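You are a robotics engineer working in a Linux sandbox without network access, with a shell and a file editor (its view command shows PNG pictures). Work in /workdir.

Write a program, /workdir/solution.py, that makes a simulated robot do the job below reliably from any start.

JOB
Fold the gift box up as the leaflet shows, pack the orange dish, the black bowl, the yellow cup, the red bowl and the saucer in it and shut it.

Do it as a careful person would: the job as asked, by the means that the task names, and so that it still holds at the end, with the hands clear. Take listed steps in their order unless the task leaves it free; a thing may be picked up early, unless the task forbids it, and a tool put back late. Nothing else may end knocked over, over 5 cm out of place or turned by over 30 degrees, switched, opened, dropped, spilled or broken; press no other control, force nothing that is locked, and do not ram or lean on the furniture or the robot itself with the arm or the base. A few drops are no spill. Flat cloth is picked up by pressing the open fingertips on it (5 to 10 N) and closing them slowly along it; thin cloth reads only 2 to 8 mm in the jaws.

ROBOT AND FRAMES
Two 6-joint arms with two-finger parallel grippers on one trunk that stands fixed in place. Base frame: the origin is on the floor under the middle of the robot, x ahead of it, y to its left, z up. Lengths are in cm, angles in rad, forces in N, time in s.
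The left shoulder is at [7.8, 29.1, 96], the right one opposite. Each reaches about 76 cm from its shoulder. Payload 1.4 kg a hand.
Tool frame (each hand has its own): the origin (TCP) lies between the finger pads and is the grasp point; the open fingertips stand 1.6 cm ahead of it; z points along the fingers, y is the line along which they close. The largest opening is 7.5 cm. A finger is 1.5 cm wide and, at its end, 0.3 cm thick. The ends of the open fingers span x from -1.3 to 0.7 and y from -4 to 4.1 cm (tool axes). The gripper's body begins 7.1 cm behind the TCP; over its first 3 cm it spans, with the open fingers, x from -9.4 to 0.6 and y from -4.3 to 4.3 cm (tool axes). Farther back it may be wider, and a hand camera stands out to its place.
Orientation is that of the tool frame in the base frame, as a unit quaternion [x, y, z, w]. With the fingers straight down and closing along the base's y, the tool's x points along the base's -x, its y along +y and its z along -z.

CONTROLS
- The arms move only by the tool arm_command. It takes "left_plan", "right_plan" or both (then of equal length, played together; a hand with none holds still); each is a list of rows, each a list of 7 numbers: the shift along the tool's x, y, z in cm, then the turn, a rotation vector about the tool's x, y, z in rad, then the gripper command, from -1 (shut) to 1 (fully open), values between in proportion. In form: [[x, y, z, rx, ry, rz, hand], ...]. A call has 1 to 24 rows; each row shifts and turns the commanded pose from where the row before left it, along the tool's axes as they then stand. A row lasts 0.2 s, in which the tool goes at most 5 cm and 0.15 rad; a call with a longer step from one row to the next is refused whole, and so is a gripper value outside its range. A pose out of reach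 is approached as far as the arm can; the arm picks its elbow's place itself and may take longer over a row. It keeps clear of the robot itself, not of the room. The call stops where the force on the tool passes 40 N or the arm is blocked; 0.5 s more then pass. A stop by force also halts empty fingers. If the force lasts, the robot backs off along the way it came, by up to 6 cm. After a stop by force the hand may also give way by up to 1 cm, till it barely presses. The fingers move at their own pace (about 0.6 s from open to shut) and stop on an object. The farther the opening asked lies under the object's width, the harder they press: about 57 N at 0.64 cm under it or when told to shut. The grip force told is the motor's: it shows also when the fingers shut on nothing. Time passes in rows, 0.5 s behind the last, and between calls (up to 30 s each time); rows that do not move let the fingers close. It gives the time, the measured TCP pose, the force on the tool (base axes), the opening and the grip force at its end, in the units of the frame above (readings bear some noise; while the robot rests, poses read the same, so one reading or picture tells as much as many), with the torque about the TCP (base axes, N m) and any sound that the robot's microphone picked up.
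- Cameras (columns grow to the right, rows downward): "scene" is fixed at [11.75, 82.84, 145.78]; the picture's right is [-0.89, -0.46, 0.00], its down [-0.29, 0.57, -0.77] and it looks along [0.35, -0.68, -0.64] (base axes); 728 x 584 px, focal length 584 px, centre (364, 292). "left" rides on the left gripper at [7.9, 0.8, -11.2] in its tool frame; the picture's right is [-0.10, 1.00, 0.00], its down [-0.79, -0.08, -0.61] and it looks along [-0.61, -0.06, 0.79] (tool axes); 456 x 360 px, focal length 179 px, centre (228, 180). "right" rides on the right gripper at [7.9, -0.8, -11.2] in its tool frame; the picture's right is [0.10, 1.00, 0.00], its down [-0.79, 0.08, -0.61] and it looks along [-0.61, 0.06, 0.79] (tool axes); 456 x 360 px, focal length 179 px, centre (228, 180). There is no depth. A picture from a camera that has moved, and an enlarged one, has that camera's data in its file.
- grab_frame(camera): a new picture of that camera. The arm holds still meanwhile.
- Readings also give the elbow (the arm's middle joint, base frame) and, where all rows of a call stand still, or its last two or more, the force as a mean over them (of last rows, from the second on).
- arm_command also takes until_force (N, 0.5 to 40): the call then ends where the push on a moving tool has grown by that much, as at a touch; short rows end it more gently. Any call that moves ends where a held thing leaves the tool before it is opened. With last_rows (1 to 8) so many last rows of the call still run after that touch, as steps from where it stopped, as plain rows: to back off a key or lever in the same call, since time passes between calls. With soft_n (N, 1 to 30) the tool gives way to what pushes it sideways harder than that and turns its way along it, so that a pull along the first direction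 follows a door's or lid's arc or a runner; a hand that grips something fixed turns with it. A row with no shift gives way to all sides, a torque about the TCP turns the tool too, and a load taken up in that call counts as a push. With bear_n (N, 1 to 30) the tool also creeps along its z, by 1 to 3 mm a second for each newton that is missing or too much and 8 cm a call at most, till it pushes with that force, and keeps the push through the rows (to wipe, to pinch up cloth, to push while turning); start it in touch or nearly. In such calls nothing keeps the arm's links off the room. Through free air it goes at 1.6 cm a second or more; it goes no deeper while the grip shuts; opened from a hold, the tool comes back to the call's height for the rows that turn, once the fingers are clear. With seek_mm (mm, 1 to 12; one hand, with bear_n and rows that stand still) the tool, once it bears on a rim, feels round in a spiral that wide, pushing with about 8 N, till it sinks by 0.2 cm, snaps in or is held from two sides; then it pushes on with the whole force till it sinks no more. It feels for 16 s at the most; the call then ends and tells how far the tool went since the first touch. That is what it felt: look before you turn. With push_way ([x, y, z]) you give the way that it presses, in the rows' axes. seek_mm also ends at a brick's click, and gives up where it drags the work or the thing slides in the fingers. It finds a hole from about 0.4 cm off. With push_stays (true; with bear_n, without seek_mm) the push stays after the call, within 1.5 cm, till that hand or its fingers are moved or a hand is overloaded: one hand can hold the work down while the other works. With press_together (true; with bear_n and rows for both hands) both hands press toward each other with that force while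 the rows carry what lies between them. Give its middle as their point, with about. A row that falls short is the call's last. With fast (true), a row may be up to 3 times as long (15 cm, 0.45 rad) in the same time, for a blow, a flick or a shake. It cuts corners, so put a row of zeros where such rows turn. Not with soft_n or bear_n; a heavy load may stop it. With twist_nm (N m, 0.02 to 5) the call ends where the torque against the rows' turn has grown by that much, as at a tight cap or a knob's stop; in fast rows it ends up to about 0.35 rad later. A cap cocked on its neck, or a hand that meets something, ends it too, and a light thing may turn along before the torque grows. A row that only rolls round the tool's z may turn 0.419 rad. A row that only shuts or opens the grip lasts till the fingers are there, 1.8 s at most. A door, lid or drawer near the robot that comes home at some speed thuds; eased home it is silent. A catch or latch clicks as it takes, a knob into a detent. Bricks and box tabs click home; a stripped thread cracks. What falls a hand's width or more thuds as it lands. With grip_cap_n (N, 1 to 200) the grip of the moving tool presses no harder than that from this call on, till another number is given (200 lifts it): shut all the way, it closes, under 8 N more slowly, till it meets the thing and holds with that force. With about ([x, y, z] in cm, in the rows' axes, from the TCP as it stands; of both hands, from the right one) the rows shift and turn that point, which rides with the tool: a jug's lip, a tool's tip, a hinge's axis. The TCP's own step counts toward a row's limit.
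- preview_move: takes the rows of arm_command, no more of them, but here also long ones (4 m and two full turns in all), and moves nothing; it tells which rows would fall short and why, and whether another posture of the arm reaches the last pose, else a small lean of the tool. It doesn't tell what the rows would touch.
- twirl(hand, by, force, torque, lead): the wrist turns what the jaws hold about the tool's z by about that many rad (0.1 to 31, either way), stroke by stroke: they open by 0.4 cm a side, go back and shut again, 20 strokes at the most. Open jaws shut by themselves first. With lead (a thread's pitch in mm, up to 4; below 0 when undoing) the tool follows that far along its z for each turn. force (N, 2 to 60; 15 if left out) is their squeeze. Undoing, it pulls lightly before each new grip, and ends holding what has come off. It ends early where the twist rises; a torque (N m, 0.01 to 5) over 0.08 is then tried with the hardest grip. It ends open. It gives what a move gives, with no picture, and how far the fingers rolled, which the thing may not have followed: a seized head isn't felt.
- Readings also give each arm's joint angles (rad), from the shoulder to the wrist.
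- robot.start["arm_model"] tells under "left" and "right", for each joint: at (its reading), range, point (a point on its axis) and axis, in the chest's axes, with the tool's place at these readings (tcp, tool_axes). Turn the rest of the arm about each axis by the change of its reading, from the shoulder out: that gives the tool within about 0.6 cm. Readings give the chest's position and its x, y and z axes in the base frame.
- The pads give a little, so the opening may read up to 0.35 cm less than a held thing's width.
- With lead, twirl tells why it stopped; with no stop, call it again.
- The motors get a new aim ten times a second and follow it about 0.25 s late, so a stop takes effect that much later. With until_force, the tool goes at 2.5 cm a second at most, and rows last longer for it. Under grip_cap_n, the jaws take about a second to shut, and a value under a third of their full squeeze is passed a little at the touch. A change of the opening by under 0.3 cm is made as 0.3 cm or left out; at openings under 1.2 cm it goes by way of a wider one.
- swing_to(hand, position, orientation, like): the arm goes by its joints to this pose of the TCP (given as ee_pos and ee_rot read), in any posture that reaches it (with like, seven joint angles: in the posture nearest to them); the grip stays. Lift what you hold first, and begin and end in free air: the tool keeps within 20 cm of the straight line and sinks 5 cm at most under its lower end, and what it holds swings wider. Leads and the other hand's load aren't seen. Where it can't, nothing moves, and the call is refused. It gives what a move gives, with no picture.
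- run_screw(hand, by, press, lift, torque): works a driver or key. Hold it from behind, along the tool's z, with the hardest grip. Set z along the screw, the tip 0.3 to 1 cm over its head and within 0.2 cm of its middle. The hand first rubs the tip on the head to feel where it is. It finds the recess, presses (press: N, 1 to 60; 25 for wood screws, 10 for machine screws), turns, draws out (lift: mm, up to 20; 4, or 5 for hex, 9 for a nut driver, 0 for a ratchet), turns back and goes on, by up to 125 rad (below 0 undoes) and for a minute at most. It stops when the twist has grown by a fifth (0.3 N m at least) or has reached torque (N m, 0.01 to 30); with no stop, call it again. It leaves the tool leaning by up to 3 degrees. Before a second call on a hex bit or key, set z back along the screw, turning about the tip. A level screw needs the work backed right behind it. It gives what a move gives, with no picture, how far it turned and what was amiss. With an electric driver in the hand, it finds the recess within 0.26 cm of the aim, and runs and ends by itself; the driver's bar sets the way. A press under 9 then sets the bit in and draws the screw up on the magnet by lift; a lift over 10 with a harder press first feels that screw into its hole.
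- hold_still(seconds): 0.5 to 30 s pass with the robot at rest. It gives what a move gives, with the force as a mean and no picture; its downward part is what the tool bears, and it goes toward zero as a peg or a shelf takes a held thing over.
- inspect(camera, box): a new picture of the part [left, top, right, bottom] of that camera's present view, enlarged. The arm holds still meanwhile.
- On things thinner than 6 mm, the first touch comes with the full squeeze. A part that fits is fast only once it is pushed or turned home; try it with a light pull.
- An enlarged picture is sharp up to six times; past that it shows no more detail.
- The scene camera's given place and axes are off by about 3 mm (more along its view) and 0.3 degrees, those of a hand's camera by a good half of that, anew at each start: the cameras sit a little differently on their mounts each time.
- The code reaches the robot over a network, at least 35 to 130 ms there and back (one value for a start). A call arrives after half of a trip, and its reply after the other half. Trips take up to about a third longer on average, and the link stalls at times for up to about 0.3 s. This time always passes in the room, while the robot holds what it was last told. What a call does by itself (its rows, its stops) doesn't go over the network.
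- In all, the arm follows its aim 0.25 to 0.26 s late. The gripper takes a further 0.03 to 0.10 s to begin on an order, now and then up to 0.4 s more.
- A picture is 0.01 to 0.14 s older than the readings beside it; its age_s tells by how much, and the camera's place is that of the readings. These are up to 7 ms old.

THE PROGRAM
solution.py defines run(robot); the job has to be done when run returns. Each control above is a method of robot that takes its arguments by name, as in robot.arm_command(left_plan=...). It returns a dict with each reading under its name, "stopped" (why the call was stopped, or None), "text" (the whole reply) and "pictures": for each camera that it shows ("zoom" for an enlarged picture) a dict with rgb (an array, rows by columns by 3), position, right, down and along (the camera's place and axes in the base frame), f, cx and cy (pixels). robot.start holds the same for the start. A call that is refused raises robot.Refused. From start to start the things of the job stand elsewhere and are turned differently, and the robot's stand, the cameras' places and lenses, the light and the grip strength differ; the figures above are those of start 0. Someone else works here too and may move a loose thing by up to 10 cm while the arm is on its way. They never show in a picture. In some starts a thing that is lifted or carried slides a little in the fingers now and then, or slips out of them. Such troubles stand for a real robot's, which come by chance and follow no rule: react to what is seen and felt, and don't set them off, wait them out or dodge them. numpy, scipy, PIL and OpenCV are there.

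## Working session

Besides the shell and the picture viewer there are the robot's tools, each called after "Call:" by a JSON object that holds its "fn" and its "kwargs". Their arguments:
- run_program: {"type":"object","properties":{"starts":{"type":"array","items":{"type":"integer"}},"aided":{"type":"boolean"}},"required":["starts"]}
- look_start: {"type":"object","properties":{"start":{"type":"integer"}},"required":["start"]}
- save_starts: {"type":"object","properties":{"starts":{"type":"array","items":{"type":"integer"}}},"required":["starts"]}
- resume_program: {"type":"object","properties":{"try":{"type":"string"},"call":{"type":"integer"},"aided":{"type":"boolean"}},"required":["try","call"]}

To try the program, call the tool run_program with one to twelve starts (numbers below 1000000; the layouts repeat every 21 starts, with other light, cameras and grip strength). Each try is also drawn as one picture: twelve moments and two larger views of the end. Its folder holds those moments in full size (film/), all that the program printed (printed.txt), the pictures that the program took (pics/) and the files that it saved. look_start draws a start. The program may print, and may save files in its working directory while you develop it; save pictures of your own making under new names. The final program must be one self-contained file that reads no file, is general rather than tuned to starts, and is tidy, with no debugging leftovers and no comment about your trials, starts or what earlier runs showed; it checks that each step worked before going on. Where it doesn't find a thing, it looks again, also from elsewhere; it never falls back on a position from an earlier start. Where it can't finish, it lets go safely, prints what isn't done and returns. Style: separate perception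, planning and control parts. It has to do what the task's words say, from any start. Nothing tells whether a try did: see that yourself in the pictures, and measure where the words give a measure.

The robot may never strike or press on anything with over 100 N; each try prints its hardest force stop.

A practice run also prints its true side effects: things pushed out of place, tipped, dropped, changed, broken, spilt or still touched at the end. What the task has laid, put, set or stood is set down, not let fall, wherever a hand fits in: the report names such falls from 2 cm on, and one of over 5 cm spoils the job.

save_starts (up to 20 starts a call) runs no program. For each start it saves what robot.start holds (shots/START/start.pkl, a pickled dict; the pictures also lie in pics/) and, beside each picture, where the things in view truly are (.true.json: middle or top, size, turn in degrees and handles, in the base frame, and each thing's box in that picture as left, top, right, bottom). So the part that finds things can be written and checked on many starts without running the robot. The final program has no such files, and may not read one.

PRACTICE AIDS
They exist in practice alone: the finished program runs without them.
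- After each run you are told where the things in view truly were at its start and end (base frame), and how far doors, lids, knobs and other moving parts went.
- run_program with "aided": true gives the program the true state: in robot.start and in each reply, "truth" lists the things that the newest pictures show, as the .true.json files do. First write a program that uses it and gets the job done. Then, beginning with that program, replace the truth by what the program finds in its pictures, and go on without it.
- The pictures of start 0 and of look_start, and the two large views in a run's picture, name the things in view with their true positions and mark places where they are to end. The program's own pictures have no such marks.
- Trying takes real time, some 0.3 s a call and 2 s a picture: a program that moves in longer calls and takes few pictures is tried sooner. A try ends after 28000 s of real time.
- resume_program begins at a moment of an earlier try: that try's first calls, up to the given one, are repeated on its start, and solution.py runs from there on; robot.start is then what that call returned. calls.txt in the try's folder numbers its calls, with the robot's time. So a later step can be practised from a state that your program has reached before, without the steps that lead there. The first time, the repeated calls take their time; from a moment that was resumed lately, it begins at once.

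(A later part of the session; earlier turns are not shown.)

```bash
cd /workdir; sed -n 1,520p src/d_plan.py
```

```text
# ======================================================================================
# Planning: the hand's poses for each operation
# ======================================================================================

NO_FORCE = np.zeros(3)
DOWN = axes(-UP, (-1, 0, 0))        # fingers down, camera toward the robot


class Goal:
    """Where a point of the tool is truly to be, and the force it is to exert there."""

    def __init__(self, point, rot, at=TIP, opening=None, force=NO_FORCE, moment=NO_FORCE):
        self.point, self.rot, self.at = np.asarray(point, float), rot, np.asarray(at, float)
        self.opening, self.force, self.moment = opening, np.asarray(force, float), np.asarray(moment, float)

    @property
    def tcp(self):
        return self.point - self.rot @ self.at

    def but(self, shift=NO_FORCE, **changes):
        values = {**vars(self), **changes}
        values["point"] = values["point"] + shift
        return Goal(**values)

    def backed(self, distance):
        return self.but(-distance * self.rot[:, 2])

    def toward(self, other, part):
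        """The goal a part of the way to another one."""
        start = self.tcp + self.rot @ other.at
        moment = self.moment + np.cross(self.point - start, self.force)
        return Goal(start + part * (other.point - start),
                    self.rot @ turn(part * rotvec_of(self.rot.T @ other.rot)), other.at,
                    other.opening, self.force + part * (other.force - self.force), moment + part * (other.moment - moment))


def unloaded(goal):
    return goal.but(force=NO_FORCE, moment=NO_FORCE)


class Section:
    """The cross-section of a crease at a place along it, with a hand that stands across it.

    The hand can be either way round (flip), lean along the crease and roll about it.
    """

    def __init__(self, box, name, along, flip, lean, roll=0.0):
        at, self.axis, self.out, self.up = box.hinge(name)
        self.name, self.rest, self.roll = name, box.angles[name], roll
        self.origin = at + along * self.axis
        self.length = INNER_WALL_DEPTH if name == "inner wall" else PANELS[name].length
        self.upright = turn(self.out * lean) @ axes(-self.up, flip * self.axis)
        self.outer = vec(0, np.sign(self.upright[:, 1] @ self.out), 0)
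        self.corner = 0.5 * abs(math.sin(lean))         # a leaning fingertip's corner is lower by this

    def spin(self, angle):
        return turn(self.axis * angle)

    def on_panel(self, angle, out, up=0.0):
        return self.origin + self.spin(angle) @ (out * self.out + up * self.up)

    def edge(self, angle):
        """The outer corner of the panel's free edge."""
        return self.on_panel(angle, self.length, -CARD / 2)

    def pinch(self, angle, foot, press, thrust, gap=0.0):
        """One fingertip on the card a foot inside the crease, the other at the panel's edge or a gap beyond it."""
        point = self.origin - foot * self.out + (CARD / 2 + self.corner) * self.up
        reach = self.edge(angle) + gap * self.out - point
        width = math.hypot(reach @ self.out, reach @ self.up)
        return Goal(point, self.spin(math.atan2(reach @ self.up, reach @ self.out)) @ self.upright,
                    TIP - self.outer * width / 2, width, -press * UP - thrust * self.out,
                    crease_moment(self.name, angle, self.rest) * self.axis)

    def fork(self, angle, bite, press=0.0, inner_gap=0.0, outer_gap=0.0):
        """The jaws astride the panel, holding it at an angle unless there are gaps."""
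        roll = max(0.0, angle - SQUARE)
        slant = angle - roll
        width = (bite * math.cos(slant) + CARD) / math.sin(slant)
        opening = min(width + inner_gap + outer_gap, FULL_OPENING)
        tip = self.edge(angle) + self.spin(roll) @ ((outer_gap - opening / 2) * self.out
                                                    + (self.corner - bite) * self.up)
        if inner_gap:
            return Goal(tip, self.spin(roll) @ self.upright, TIP, opening)
        moment = crease_moment(self.name, angle, self.rest) * self.axis + np.cross(tip - self.origin, press * UP)
        return Goal(tip, self.spin(roll) @ self.upright, TIP, max(0.0, width - 0.35), -press * UP, moment)

    def clamp(self, angle, foot, roll, press, thrust, gap=0.0):
        """One fingertip on the card a foot inside the crease, the other finger holding the panel over at an angle."""
        low, slant = CARD / 2 + 0.25 * math.sin(roll), angle - roll
        if slant < SQUARE:
            width = self.length * math.cos(slant) + CARD / 2 + foot * math.cos(roll) - low * math.sin(roll)
        else:
            width = (CARD / 2 + foot * math.sin(angle) + low * math.cos(angle)) / math.sin(slant)
        width = min(width + gap, FULL_OPENING)
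        point = self.origin - foot * self.out + (low + self.corner) * self.up
        moment = crease_moment(self.name, angle, self.rest) * self.axis
        return Goal(point, self.spin(roll) @ self.upright, TIP - self.outer * width / 2, width,
                    -press * UP - thrust * self.out, moment)

    def grip(self, angle, out, opening=0.0):
        """The jaws flat on the panel's faces, their tips that far out from the crease."""
        moment = 0.0 if opening else crease_moment(self.name, angle, self.rest)
        return Goal(self.on_panel(angle, out), self.spin(angle - SQUARE) @ self.upright, TIP, opening,
                    moment=moment * self.axis)


INNER_WALL_DEPTH = 4.88         # between the tabs
LEANS = np.arange(-40, 41, 10) * DEG


class Task:
    """Something for one hand to do, in one of several styles.

    goals() gives the hand's main poses and shapes() the box's at each of them, touched the panels
    that the fingers may meet, and support() the points that need the table under them.  The planner
    sets way, and holder if the other hand has to hold the box.
    """

    name, touched, hands = "box", [], tuple(HANDS)
    holding = way = holder = None
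    tries = 14
    brush = 0.0         # how far the hand may push the card aside
    shifts = ()         # other places that the box takes meanwhile, in its own frame

    def __str__(self):
        return f"{type(self).__name__.lower()} the {self.name}"

    def shapes(self, box):
        return [box]

    def support(self, box, style):
        return [box.point((0, 0, 0))]

    def ready(self, goal, distance):
        """Where the hand waits before its first goal."""
        return unloaded(goal).but(distance * UP)


class Hold(Task):
    """Presses the box onto the table with shut fingers."""

    opening, hover = 0.0, 1.0

    def __init__(self, spots, press):
        self.spots, self.press = spots, press

    def ready(self, goal, distance):
        return unloaded(goal).but(distance * UP, opening=self.opening)

    def styles(self, box):
        leans = [vec(0, 0, 0)] + [rz(a) @ vec(22 * DEG, 0, 0) for a in np.arange(8) * 45 * DEG]
        lying = card_points(box.placed(0, 0, 0))
        lying = cKDTree(lying[lying[:, 2] < TABLE + 0.4, :2])
        spots = [spot for spot in self.spots if lying.query(spot)[0] < 0.9]
        return itertools.product(spots, leans, np.arange(6) * 60 * DEG)

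    def awkwardness(self, style):
        return 0.5 * np.linalg.norm(style[1])

    def support(self, box, style):
        return [box.point((*style[0], 0))]

    def goals(self, box, style):
        spot, lean, spin = style
        rot = box.rot @ turn(lean) @ axes(-UP, rz(spin)[:, 0])
        return [Goal(box.point((*spot, CARD)), rot, TIP, 0.0, -self.press * UP)]


class Steady(Hold):
    """Keeps the box from sliding and tipping, with the front wall between the jaws."""

    touched = ["front wall", "wall top", "inner wall", "near front ear", "far front ear"]
    opening, hover = 2.6, 0.0

    def __init__(self, press=8.0):
        super().__init__([(x, -8.33) for x in (-4, 0, 4)], press)

    def styles(self, box):
        return itertools.product(self.spots, [vec(0, lean, 0) for lean in LEANS], (0, math.pi))

    def goals(self, box, style):
        spot, lean, spin = style
        rot = box.rot @ turn(lean) @ axes(-UP, rz(spin)[:, 0])
        return [Goal(box.point((*spot, 3.4)), rot, TIP, 0.0, -self.press * UP)]


class Drag(Hold):
    """Slides and turns the blank along a path of places: one hand presses on its front part, the other on the lid."""

    holding = Hold([(0, 18), (-4, 27), (4, 27)], 9.0)
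    path, tries = None, 50

    def __init__(self):
        super().__init__([(0, -12), (-4, -4), (4, -4), (0, 2)], 9.0)


class Slide(Steady):
    """Does the same for the box, holding it by the finished front wall."""

    path, tries = None, 50

    def __init__(self):
        super().__init__(3.0)


class Fold(Task):
    """Takes a panel to a peak angle."""

    def __init__(self, name, peak):
        self.name, self.peak = name, peak
        self.panel = panel = PANELS[name]
        rim = (panel.outline - panel.hinge[:2]) @ np.column_stack([panel.outward[:2], panel.axis[:2]])
        edge = rim[rim[:, 0] > rim[:, 0].max() - 0.01, 1]
        self.places = (-1.5, 0, 1.5) if name == "inner wall" else np.linspace(edge.min() + 2.5, edge.max() - 2.5, 3)

    def section(self, box, style):
        return Section(box, self.name, *style)

    def angles(self, box):
        return np.linspace(box.fold(self.name), self.peak, 4)

    def shapes(self, box):
        return [box.folded(self.name, angle) for angle in self.angles(box)]

    @property
    def kept(self):
        return kept_angle(min(self.peak, SIDE_LIMIT) if self.name.endswith("side") else self.peak)

    def outcome(self, box):
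        return box.folded(self.name, max(box.fold(self.name), self.kept))

    @property
    def touched(self):
        return creases_of(self.name)

    def styles(self, box):
        return itertools.product(self.places, (1, -1), LEANS)

    def awkwardness(self, style):
        return abs(style[2]) + 0.02 * abs(style[0])


class Prise(Fold):
    """Lifts a panel off the table: one fingertip presses inside the crease, the other on the edge, and the hand rolls."""

    FOOT, GAP, ROLL = 1.0, 0.8, 46 * DEG

    def __init__(self, name, box):
        """The fingers need more force at a panel that points away from the robot."""
        super().__init__(name, box.fold(name) + self.ROLL)
        away = box.hinge(name)[2][0] > 0.6
        self.press, self.thrust, self.squeeze, self.share = (22.0, 4.5, 13.0, 0.36) if away else (20.0, 2.5, 11.0, 0.2)

    def styles(self, box):
        return itertools.product(self.places, (1, -1), LEANS[2:-2], self.ROLL - vec(0, 6, 12, 18) * DEG)

    def awkwardness(self, style):
        return 3 * abs(style[2]) + 0.02 * abs(style[0]) + 7 * (self.ROLL - style[3])

    def support(self, box, style):
        crease = self.section(box, style)
        return [crease.origin, crease.edge(0) + crease.out]

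    def angles(self, box):
        return [box.fold(self.name), self.peak]

    def outcome(self, box):
        return box.copy(**{self.name: box.angles[self.name] + 18 * DEG})

    def goals(self, box, style):
        crease = self.section(box, style)
        return [self.landing(crease, self.GAP), crease.pinch(crease.rest + crease.roll, self.FOOT, self.press, self.thrust)]

    def landing(self, crease, gap):
        """Both fingertips pressed down; the outer one bears a share of it, on the table a gap away from the edge."""
        goal = crease.pinch(crease.rest, self.FOOT, self.press, 0.0 if gap else self.thrust, gap)
        return goal.but(moment=-self.share * self.press * goal.opening * crease.axis)


class Bend(Fold):
    """Folds a raised panel with one hand: the jaws close astride its edge and roll about the crease."""

    PRESS = 8.0

    def support(self, box, style):
        crease = self.section(box, style)
        return [crease.origin + k * crease.axis for k in (-2, 2)]

    def bite(self, crease):
        return float(np.clip((crease.edge(crease.rest) - crease.origin) @ crease.up - 0.2, 1.3, 2.6))

    def angles(self, box):
        return [max(box.fold(self.name), 20 * DEG), min(SQUARE, self.peak), self.peak]

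    def goals(self, box, style):
        crease = self.section(box, style)
        first, *others = self.angles(box)
        return [crease.fork(first, self.bite(crease), 0, 0.7, 0.7)] + [
            crease.fork(angle, self.bite(crease), self.PRESS) for angle in others]


class Flatten(Fold):
    """Folds an upright panel far over, so that it stays upright: one fingertip presses inside it, and the jaws close."""

    PRESS, THRUST = 18.0, 3.5

    def styles(self, box):
        return itertools.product(self.places, (1, -1), LEANS[1:-1], vec(28, 36, 45) * DEG)

    def awkwardness(self, style):
        return abs(style[2]) + 0.02 * abs(style[0]) + 2 * (45 * DEG - style[3])

    def support(self, box, style):
        crease = self.section(box, style)
        return [crease.origin, crease.origin - self.foot(crease) * crease.out]

    def foot(self, crease):
        """As far in as the jaws open, and as lets the outer fingertip stay on the panel."""
        return min(FULL_OPENING - 0.75 - crease.length * math.cos(crease.rest - 6 * DEG),
                   ((crease.length - 0.6) * math.sin(self.peak - crease.roll) - 0.25) / math.sin(crease.roll))

    def goal(self, crease, foot, angle, gap=0.0):
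        roll = float(np.interp(angle / DEG, (65, 115), (6 * DEG, crease.roll)))
        thrust = self.THRUST * crease_moment(self.name, angle, crease.rest) / self.panel.strength
        return crease.clamp(angle, foot, roll, self.PRESS, thrust, gap)

    def stroke(self, crease, foot):
        """Goals up to the peak, as far apart as the jaws' least step."""
        goals = [self.goal(crease, foot, self.peak)]
        for angle in steps(self.peak, crease.rest, DEG):
            goal = self.goal(crease, foot, angle)
            if goal.opening > goals[-1].opening + 0.31:
                goals.append(goal)
        return goals[::-1]

    def goals(self, box, style):
        crease = self.section(box, style)
        foot, (first, *others) = self.foot(crease), self.angles(box)
        return [self.goal(crease, foot, first, 0.6)] + [self.goal(crease, foot, angle) for angle in others]


class Swing(Fold):
    """Folds an ear: the jaws take it from above and turn about its upright crease."""

    OUT, BITE, AHEAD = 4.2, 1.6, 22 * DEG
    PUSH = 2.5          # inward, since a side that is pushed outward loses some of its fold
    holding = Hold([(-4, -4), (4, -4), (-4, 4), (4, 4), (0, 17), (0, 25), (-5, -12.3), (0, -12.3), (5, -12.3)], 14.0)

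    def styles(self, box):
        upward = np.sign(box.hinge(self.name)[1][2])
        return itertools.product([upward * (2.27 - self.BITE)], (1, -1), upward * SQUARE + LEANS[2:-2])

    def awkwardness(self, style):
        return abs(abs(style[2]) - SQUARE)

    def goals(self, box, style):
        return [self.astride(self.section(box, style), 3.2)] + [
            self.turning(box, style, angle).but(opening=0.3) for angle in self.angles(box)[1:]]

    def turning(self, box, style, angle):
        """The ear held at an angle, with its side upright."""
        side = self.panel.parent
        goal = self.section(box.folded(side, SQUARE), style).grip(angle, self.OUT)
        return goal.but(force=-self.PUSH * box.hinge(side)[2])

    def astride(self, crease, opening):
        """The jaws start a little ahead in their turn, as the wrist's range is short."""
        goal = crease.grip(crease.rest, self.OUT, opening)
        return goal.but(rot=crease.spin(self.AHEAD) @ goal.rot)


FRONT, LID = CHAINS


def with_front(box, *degrees):
    return box.copy(**dict(zip(FRONT, vec(*degrees) * DEG)))


class Raise(Fold):
    """Pushes the front wall up, with a fingertip at the edge of the inner wall."""

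    holding = Hold([(x, y) for x in (-3.5, 0, 3.5) for y in (0, 4)], 18.0)
    touched = Steady.touched
    OUT, ROLL = 2.4, -25 * DEG

    def __init__(self, peak=130 * DEG):
        super().__init__("inner wall", peak)

    def styles(self, box):
        return itertools.product(self.places, (1, -1), LEANS[2:-2])

    def support(self, box, style):
        return [box.point((x, -8, 0)) for x in (-4, 4)]

    def stages(self, box):
        """Rows of the front wall's, wall top's and inner wall's angles, and the push inward and downward."""
        return [(*self.rest(box), 2, 0), (4, 6, 26, 3, -3), (20, 9, 34, 3, -2.5), (90, 8, 36, 3, 1)]

    def rest(self, box):
        return [box.angles[name] / DEG for name in FRONT]

    def outcome(self, box):
        return with_front(box, 50, 5, 22)

    def stage(self, box, angle):
        """The stage at which the inner wall has an angle to the table."""
        rows = np.array(self.stages(box))
        return [np.interp(angle / DEG, np.maximum.accumulate(rows[:, :3].sum(1)), column) for column in rows.T]

    def shape(self, box, angle):
        return with_front(box, *self.stage(box, angle)[:3])

    def angles(self, box):
        return np.linspace(sum(self.rest(box)) * DEG, self.peak, 4)

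    def shapes(self, box):
        return [self.shape(box, angle) for angle in self.angles(box)]

    def roll(self, angle):
        return self.ROLL

    def opening(self, angle, snug):
        return 0.0

    def goal(self, box, style, angle):
        wall, roll = Section(box, "front wall", *style), self.roll(angle)
        corner = self.shape(box, angle).hinge("inner wall")[0] + style[0] * wall.axis
        finger = wall.spin(max(angle, SQUARE + roll))
        tip = corner + wall.spin(angle) @ wall.out * INNER_WALL_DEPTH - finger @ wall.out * (INNER_WALL_DEPTH - self.OUT)
        tip += finger @ wall.out * max(0.0, TABLE + 0.3 - tip[2]) / math.cos(roll) + wall.corner * UP
        tip += np.interp(angle / DEG, (150, 210), (CARD, 0)) * wall.out - finger @ UP * CARD / 2
        opening = self.opening(angle, ((wall.origin - tip) @ wall.out + CARD / 2) / math.cos(roll))
        inward, down = self.stage(box, angle)[3:]
        return Goal(tip, wall.spin(roll) @ wall.upright, TIP - wall.outer * opening / 2, opening,
                    -inward * wall.out - down * UP)

    def goals(self, box, style):
        first, *others = [self.goal(box, style, angle) for angle in self.angles(box)]
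        return [first.but(box.rot @ vec(0, -1.5, 0))] + others


class Break(Fold):
    """Folds the narrow wall top, which wouldn't give before the inner wall does, in jaws that reach beyond its crease."""

    holding = Hold([(0, 5), (0, 11), (-4, 17), (4, 17), (0, 24)], 14.0)
    touched = Raise.touched
    TILT, FRONT = 130 * DEG, 25 * DEG       # of the jaws and of the front wall to the table, in the end
    DEPTH, MOMENT = 0.9, 35.0

    def __init__(self):
        super().__init__("inner wall", self.TILT - self.FRONT)

    def styles(self, box):
        return itertools.product(self.places, (1, -1), LEANS[2:-2])

    def support(self, box, style):
        return [box.point((x, -8, 0)) for x in (-4, 4)]

    def outcome(self, box):
        return with_front(box, 32, 54, 12)

    def stages(self, box):
        """Pairs of the jaws' and the front wall's angles."""
        front = box.fold("front wall")
        tilt = front + box.fold("inner wall")
        return [(tilt, front)] + [(tilt, self.FRONT) for tilt in np.linspace(tilt + 10 * DEG, self.TILT, 3)]

    def shape(self, box, tilt, front):
        return box.copy(**{"front wall": front, "wall top": tilt - front - box.angles["inner wall"]})

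    def shapes(self, box):
        return [self.shape(box, *stage) for stage in self.stages(box)]

    def front_at(self, box, point):
        """The front wall's angle when the inner fingertip is at a point."""
        at, _, out, up = box.hinge("front wall")
        return math.atan2((point - at) @ up, (point - at) @ out) - 2 * DEG

    def goal(self, box, style, tilt, front, moment=MOMENT):
        """The inner fingertip under the crease, the jaws at an angle to the front wall, which they hold back."""
        crease = Section(self.shape(box, tilt, front), "wall top", *style)
        depth = np.interp((tilt - front) / DEG, (50, 80), (self.DEPTH, 0.15))
        return Goal(crease.origin + CARD / 2 * crease.up - depth * crease.out + crease.corner * UP,
                    crease.spin(tilt - front - SQUARE) @ crease.upright, TIP - crease.outer * 0.3, 0.0,
                    -moment / 5.1 * crease.up, moment * crease.axis)

    def astride(self, box, style, opening):
        goal = self.goal(box, style, *self.stages(box)[0], 0.0)
        return goal.but(at=TIP + 1.7 * (goal.at - TIP), opening=opening)

    def goals(self, box, style):
        return [self.astride(box, style, 2.4)] + [self.goal(box, style, *stage) for stage in self.stages(box)[1:]]

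    def ready(self, goal, distance):
        return goal.backed(distance).but(opening=4.4)


class Tuck(Raise):
    """Rolls the inner wall over the ears with one finger, then pinches both walls till the tabs are home."""

    holding = Hold([(0, 4), (-3.5, 4), (3.5, 4), (0, 11), (0, 17)], 16.0)
    OUT = 2.9
    MARKS = vec(185, 205, 225, 245, 270) * DEG         # where the hand has to catch up before its jaws close on
    RESULTS = (90, 78, 101, 3), (52, 50, 55, 8)        # tucked in, or sprung back

    def __init__(self):
        super().__init__(3 * SQUARE)

    def stages(self, box):
        front, top, inner = self.rest(box)
        return [(front, top, inner, 1, 0), (75, top + 10, inner + 8, 3, 1.5), (88, top + 22, inner + 14, 3, 4),
                (90, 92, 55, 2, 6), (90, 85, 95, 0, 7)]

    def roll(self, angle):
        return float(np.interp(angle / DEG, (200, 255), (self.ROLL, 0)))

    def opening(self, angle, snug):
```

```bash
cd /workdir; sed -n 520,875p src/d_plan.py
```

```text
    def opening(self, angle, snug):
        return float(np.interp(angle / DEG, (172, 192), (5.6, snug)))

    def outcome(self, box):
        return with_front(box, 90, 74, 105)

    def pinch(self, box, style, height, width, press):
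        """The inner fingertip at a height, a width away from the front wall's face."""
        goal = self.goal(box, style, self.peak)
        point = box.point((box.local(goal.point)[0], width - 8.82, height + 0.5 * abs(math.sin(style[2]))))
        return Goal(point, goal.rot, TIP + np.sign(goal.at - TIP) * width / 2, width, -press * UP)


class Pinch(Tuck):
    """Presses the inner wall, which has stuck short of its slots, against the front wall once more."""

    holding = None

    def shapes(self, box):
        return [box]

    def outcome(self, box):
        return Seat().outcome(box)

    def goals(self, box, style):
        return [self.pinch(box, style, 3.5, 3.2, 0).but(box.rot @ vec(0, -0.7, 0))]


class Seat(Fold):
    """Presses on the top of the front wall till the tabs are right home."""

    touched = Raise.touched
    HEIGHT = 5.4

    def __init__(self):
        super().__init__("inner wall", math.pi)

    def styles(self, box):
        return itertools.product((-3, 0, 3), (1, -1), LEANS[2:-2])

    def support(self, box, style):
        return [box.point((style[0], -8, 0))]

    def shapes(self, box):
        return [box]

    def outcome(self, box):
        box = with_front(box, 90, 90, 90)
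        box.locked = True
        return box

    def goals(self, box, style):
        along, flip, lean = style
        return [Goal(box.point((along, -8.15, self.HEIGHT)), box.rot @ ry(lean) @ axes(-UP, (0, flip, 0)),
                     TIP, 0.0, -20 * UP)]


class Lift(Fold):
    """Begins to fold the back wall up, lifting the lid by its flap."""

    holding = Steady()
    touched = ["flap"]
    OUT, FLEX = 2.0, 4 * DEG
    PULL = 3.5          # keeps the lid's own crease straight

    def __init__(self, peak=46 * DEG):
        super().__init__("back wall", peak)

    def styles(self, box):
        return itertools.product((-3, 0, 3), (1, -1), LEANS)

    def outcome(self, box):
        return box.copy(**{"back wall": 13 * DEG, "lid": 5 * DEG})

    def shape(self, box, angle):
        flex = self.FLEX * min(1.0, (angle - box.fold("back wall")) / (13 * DEG))
        return box.copy(**{"back wall": angle, "lid": box.fold("lid") + flex})

    def shapes(self, box):
        return [self.shape(box, angle) for angle in self.angles(box)]

    def goal(self, box, style, angle, opening=0.0):
        flap = Section(self.shape(box, angle), "flap", *style)
        goal = flap.grip(flap.rest, self.OUT, opening)
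        return goal if opening else goal.but(force=1.2 * flap.up + self.PULL * flap.out)

    def goals(self, box, style):
        first, *others = self.angles(box)
        return [self.goal(box, style, first, 2.4)] + [self.goal(box, style, angle) for angle in others]

    def ready(self, goal, distance):
        return unloaded(goal).backed(distance)


class Push(Fold):
    """Pushes the lifted lid up with shut fingers, which folds the back wall."""

    holding = Steady()
    touched = ["lid", "flap"]

    def __init__(self, peak=100 * DEG):
        super().__init__("lid", peak)

    def styles(self, box):
        return itertools.product((-3, 0, 3), (1, -1), LEANS[1:-1], vec(-33, -45) * DEG)

    def rest(self, box):
        """The lid's angle to the table."""
        return box.fold("back wall") + box.fold("lid")

    def outcome(self, box):
        return box.copy(**{"back wall": 46 * DEG, "lid": 8 * DEG})

    def shape(self, box, angle):
        back = min(SQUARE, box.fold("back wall") + 0.85 * (angle - self.rest(box)))
        return box.copy(**{"back wall": back, "lid": angle - back})

    def angles(self, box):
        return np.linspace(self.rest(box), self.peak, 3)

    def shapes(self, box):
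        return [self.shape(box, angle) for angle in self.angles(box)]

    def goal(self, box, style, angle):
        """The fingers' side against the lid's end at first, their tips on its face later."""
        wall = Section(box, "back wall", *style)
        corner = self.shape(box, angle).hinge("flap")[0] + style[0] * wall.axis
        finger = wall.spin(max(angle, SQUARE + wall.roll))
        bite = np.interp(angle / DEG, (120, 150), (3.2, 5.5))
        return Goal(corner - finger @ (bite * wall.out + (CARD + wall.corner) * UP), wall.spin(wall.roll) @ wall.upright,
                    TIP, 0.0, 1.5 * wall.spin(angle)[:, 2])

    def goals(self, box, style):
        first, *others = [self.goal(box, style, angle) for angle in self.angles(box)]
        return [first.but(-unit(first.force))] + others

    def ready(self, goal, distance):
        return unloaded(goal).backed(distance)


class Shoehorn(Steady):
    """Holds the front wall and leans away from the lid, so that the flap lands on the inner finger.

    As the hand rolls up again, that finger guides the flap in behind the wall.
    """

    touched = Steady.touched + ["flap"]
    WIDE, STEEP = 48 * DEG, 24 * DEG

    def styles(self, box):
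        return itertools.product([(x, -8.33) for x in (-3.5, 0, 3.5)], [vec(0, lean, 0) for lean in LEANS[2:-2]],
                                 (0, math.pi))

    def leaning(self, box, style, lean, slack=0.0, press=0.0):
        """The outer fingertip stays on the wall's face, and the inner finger lies on its top."""
        upright = super().goals(box, style)[0].rot
        opening = 0.98 * math.cos(lean) + 1.9 * math.sin(lean) + slack
        outer = vec(0, -np.sign(upright[:, 1] @ box.rot[:, 1]), 0)
        return Goal(box.point((style[0][0], -8.82, 3.45)), turn(box.rot[:, 0] * lean) @ upright,
                    TIP + outer * opening / 2, opening, -press * UP)

    def goals(self, box, style):
        wide, steep = (self.leaning(box, style, lean) for lean in (self.WIDE, self.STEEP))
        return 3 * super().goals(box, style) + [wide, wide, steep, wide.backed(4)]


class Shut(Push):
    """Pushes the raised lid over and down."""

    holding = Shoehorn()
    UPRIGHT = 118 * DEG         # up to here the lid would tip the box if that weren't held fast
    LANDED, GUIDED = 157 * DEG, 170 * DEG
    RESULTS = (90, 90, 2), (80, 75, 8), (60, 40, 10)

    def __init__(self):
        super().__init__(math.pi)

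    def outcome(self, box):
        return box.copy(**{"back wall": SQUARE, "lid": SQUARE, "flap": SQUARE})

    def angles(self, box):
        first = self.rest(box)
        return [first, max(first, 95 * DEG), max(first, self.UPRIGHT), 138 * DEG, self.LANDED, 166 * DEG, self.peak]


class Press(Hold):
    """Presses a lid home that has sprung up a little."""

    name, touched = "lid", ["lid", "flap"]

    def __init__(self):
        super().__init__([(x, -4) for x in (-3, 0, 3)], 12.0)

    def outcome(self, box):
        return Shut().outcome(box)

    def shapes(self, box):
        return [self.outcome(box)]

    def goals(self, box, style):
        return [super().goals(box, style)[0].but(5.1 * UP)]


class Grasp(Task):
    """Has the jaws round a dish that stands at one of some spots, given in the box frame.

    The hand leans toward a heading, about the line along which it closes.
    """

    BITE = 1.1          # of the fingertips beyond the rim

    def __init__(self, name, spots, spare):
        self.name, self.dish, self.spots = name, DISHES[name], spots
        self.width = 2 * self.dish.radius
        self.opening = min(FULL_OPENING, self.width + spare)

    def styles(self, box):
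        return itertools.product(self.spots, np.arange(24) * 15 * DEG, vec(-8, 0, 12, 24, 32, 40) * DEG)

    def grip(self, style):
        """What can't change while the dish is held."""
        return style[2]

    def awkwardness(self, style):
        return abs(style[2])

    def goal(self, centre, heading, lean):
        """The pads at the rim of a dish whose foot is at a point of the base frame."""
        return Goal(centre + (self.dish.height - 0.1) * UP, rz(heading) @ ry(-lean) @ DOWN,
                    TIP - self.BITE * vec(0.3, 0, 1), self.opening)

    def goals(self, box, style):
        goal = self.goal(box.point(style[0]), box.yaw + style[1], *style[2:])
        return [goal, goal.but(7 * UP)]


class Nip(Grasp):
    """Has the jaws astride the wall of a dish, which lets the hand lean farther."""

    def __init__(self, name, spots, leans):
        super().__init__(name, spots, 0.0)
        self.width, self.opening, self.leans = 0.3, 1.9, leans

    def styles(self, box):
        return itertools.product(self.spots, np.arange(24) * 15 * DEG, self.leans, (1, -1))

    def grip(self, style):
        return style[3]

    def goal(self, centre, heading, lean, flip):
        rim = centre + rz(heading) @ vec(0.15 - self.dish.radius, 0, self.dish.height)
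        bite = (self.dish.height - 0.15 - (self.opening / 2 + 0.25) * math.sin(48 * DEG)) / math.cos(48 * DEG)
        return Goal(rim, rz(heading) @ ry(-lean) @ axes(-UP, (0, flip, 0)), TIP - bite * UP, self.opening)


class Park(Grasp):
    """Puts a dish, which is taken in a way that the planner sets, somewhere else on the table."""

    taken = None

    def __init__(self, name, spots):
        super().__init__(name, spots, 1.5)

    def taking(self, box, centre):
        spot = box.local(centre)
        return Grasp(self.name, [spot], 1.2 if box.locked and np.abs(spot[:2]).max() < 8 else 2.6)


class Draw(Nip):
    """Brings a far dish nearer, holding it by its wall."""

    taken = None

    def __init__(self, name, spots):
        super().__init__(name, spots, [DISHES[name].flare])

    def taking(self, box, centre):
        return Nip(self.name, [box.local(centre)], vec(40, 48, 56) * DEG)


class Pack(Park):
    """Puts a dish in a free corner of the box, or the last one in the middle."""

    MIDDLE, HALF = vec(0, 0.5), vec(6.3, 7.0)       # of the floor that the wings and the flap leave free
    LAST = list(DISHES)[-1]
    brush = 0.4

    def __init__(self, name, box):
        radius = DISHES[name].radius
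        corner = unit(self.HALF - radius) * (radius + DISHES[self.LAST].radius + 0.8)
        slots = [vec(0, 0)] if name == self.LAST else [corner * (x, y) for x in (-1, 1) for y in (-1, 1)]
        self.dish = DISHES[name]
        spots = sorted((self.eased(self.MIDDLE + slot, box) for slot in slots), key=lambda row: -row[0])
        Grasp.__init__(self, name, [spot for gap, spot in spots if gap > min(0.1, spots[0][0] - 0.1)], 0.7)

    def gaps(self, spots, box):
        """How clear of the other dishes and of the floor's rim the dish is at some spots."""
        gaps = np.minimum((self.HALF + 0.6 - np.abs(spots[:, :2] - self.MIDDLE)).min(1) - self.dish.radius, 0.6)
        for name, centre in box.contents.items():
            gaps = np.minimum(gaps, np.linalg.norm(spots - centre, axis=1) - self.dish.radius - DISHES[name].radius)
        return gaps

    def eased(self, slot, box):
        """The best gap and its spot, at or near a slot."""
        spots = level_grid(vec(*slot, CARD), (1.6, 1.61), 0.2).reshape(-1, 3)
        gaps = self.gaps(spots, box)
        best = np.argmax(gaps - 0.2 * np.linalg.norm(spots[:, :2] - slot, axis=1))
        return gaps[best], spots[best]

    def outcome(self, box):
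        box = box.copy()
        box.contents[self.name] = min(self.spots, key=lambda spot: (spot[1], spot[0]))
        return box


def next_task(box, attempts):
    """What the leaflet and the packing ask for next; None when the box is shut."""
    angle = {name: value / DEG for name, value in box.angles.items()}
    ears = [f"{side} {end} ear" for end in ("front", "back") for side in ("near", "far")]

    def erect(name, least, peak):
        """A panel that keeps springing back too far is folded farther each time, and less is asked of it."""
        if angle[name] < 13:
            return Prise(name, box)
        if angle[name] < 48:
            return Bend(name, 112 * DEG)
        again = min(attempts[f"flatten the {name}"], 4)
        return Flatten(name, min(peak + 3 * again, 174) * DEG) if angle[name] < least - 2 * again else None

    def steps_in_order():
        if not box.locked:
            rolled = box.fold("inner wall") / DEG
            if angle["front wall"] < 30 and rolled < 45:
                yield erect("near side", 0, 0)
                if rolled < 9:
                    yield Prise("inner wall", box)
                least = 83 if max(angle[ear] for ear in ears) < 40 else 70
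                yield from (erect(side, least, 162) for side in ("far side", "near side"))
                yield from (Swing(ear, 148 * DEG) for ear in ears if angle[ear] < 72)
                yield Raise()
            if rolled < 140:
                yield Break() if rolled < 45 else Tuck()
            yield Pinch() if attempts[str(Pinch())] < attempts[str(Seat())] else Seat()
        if angle["wall top"] < 85:
            yield Seat()
        lid = angle["back wall"] + angle["lid"]
        if lid < 8:
            yield from (erect(wing, 90, 168) for wing in ("near wing", "far wing"))
            yield erect("flap", 68, 132)
        if lid < 36:
            yield Lift() if lid < 8 or angle["back wall"] < 9 - 2 * attempts[str(Lift())] else Push()
        yield from (Pack(name, box) for name in DISHES if name not in box.contents)
        if lid < 172:
            yield Shut() if lid < 150 else Press()

    return next(filter(None, steps_in_order()), None)
```

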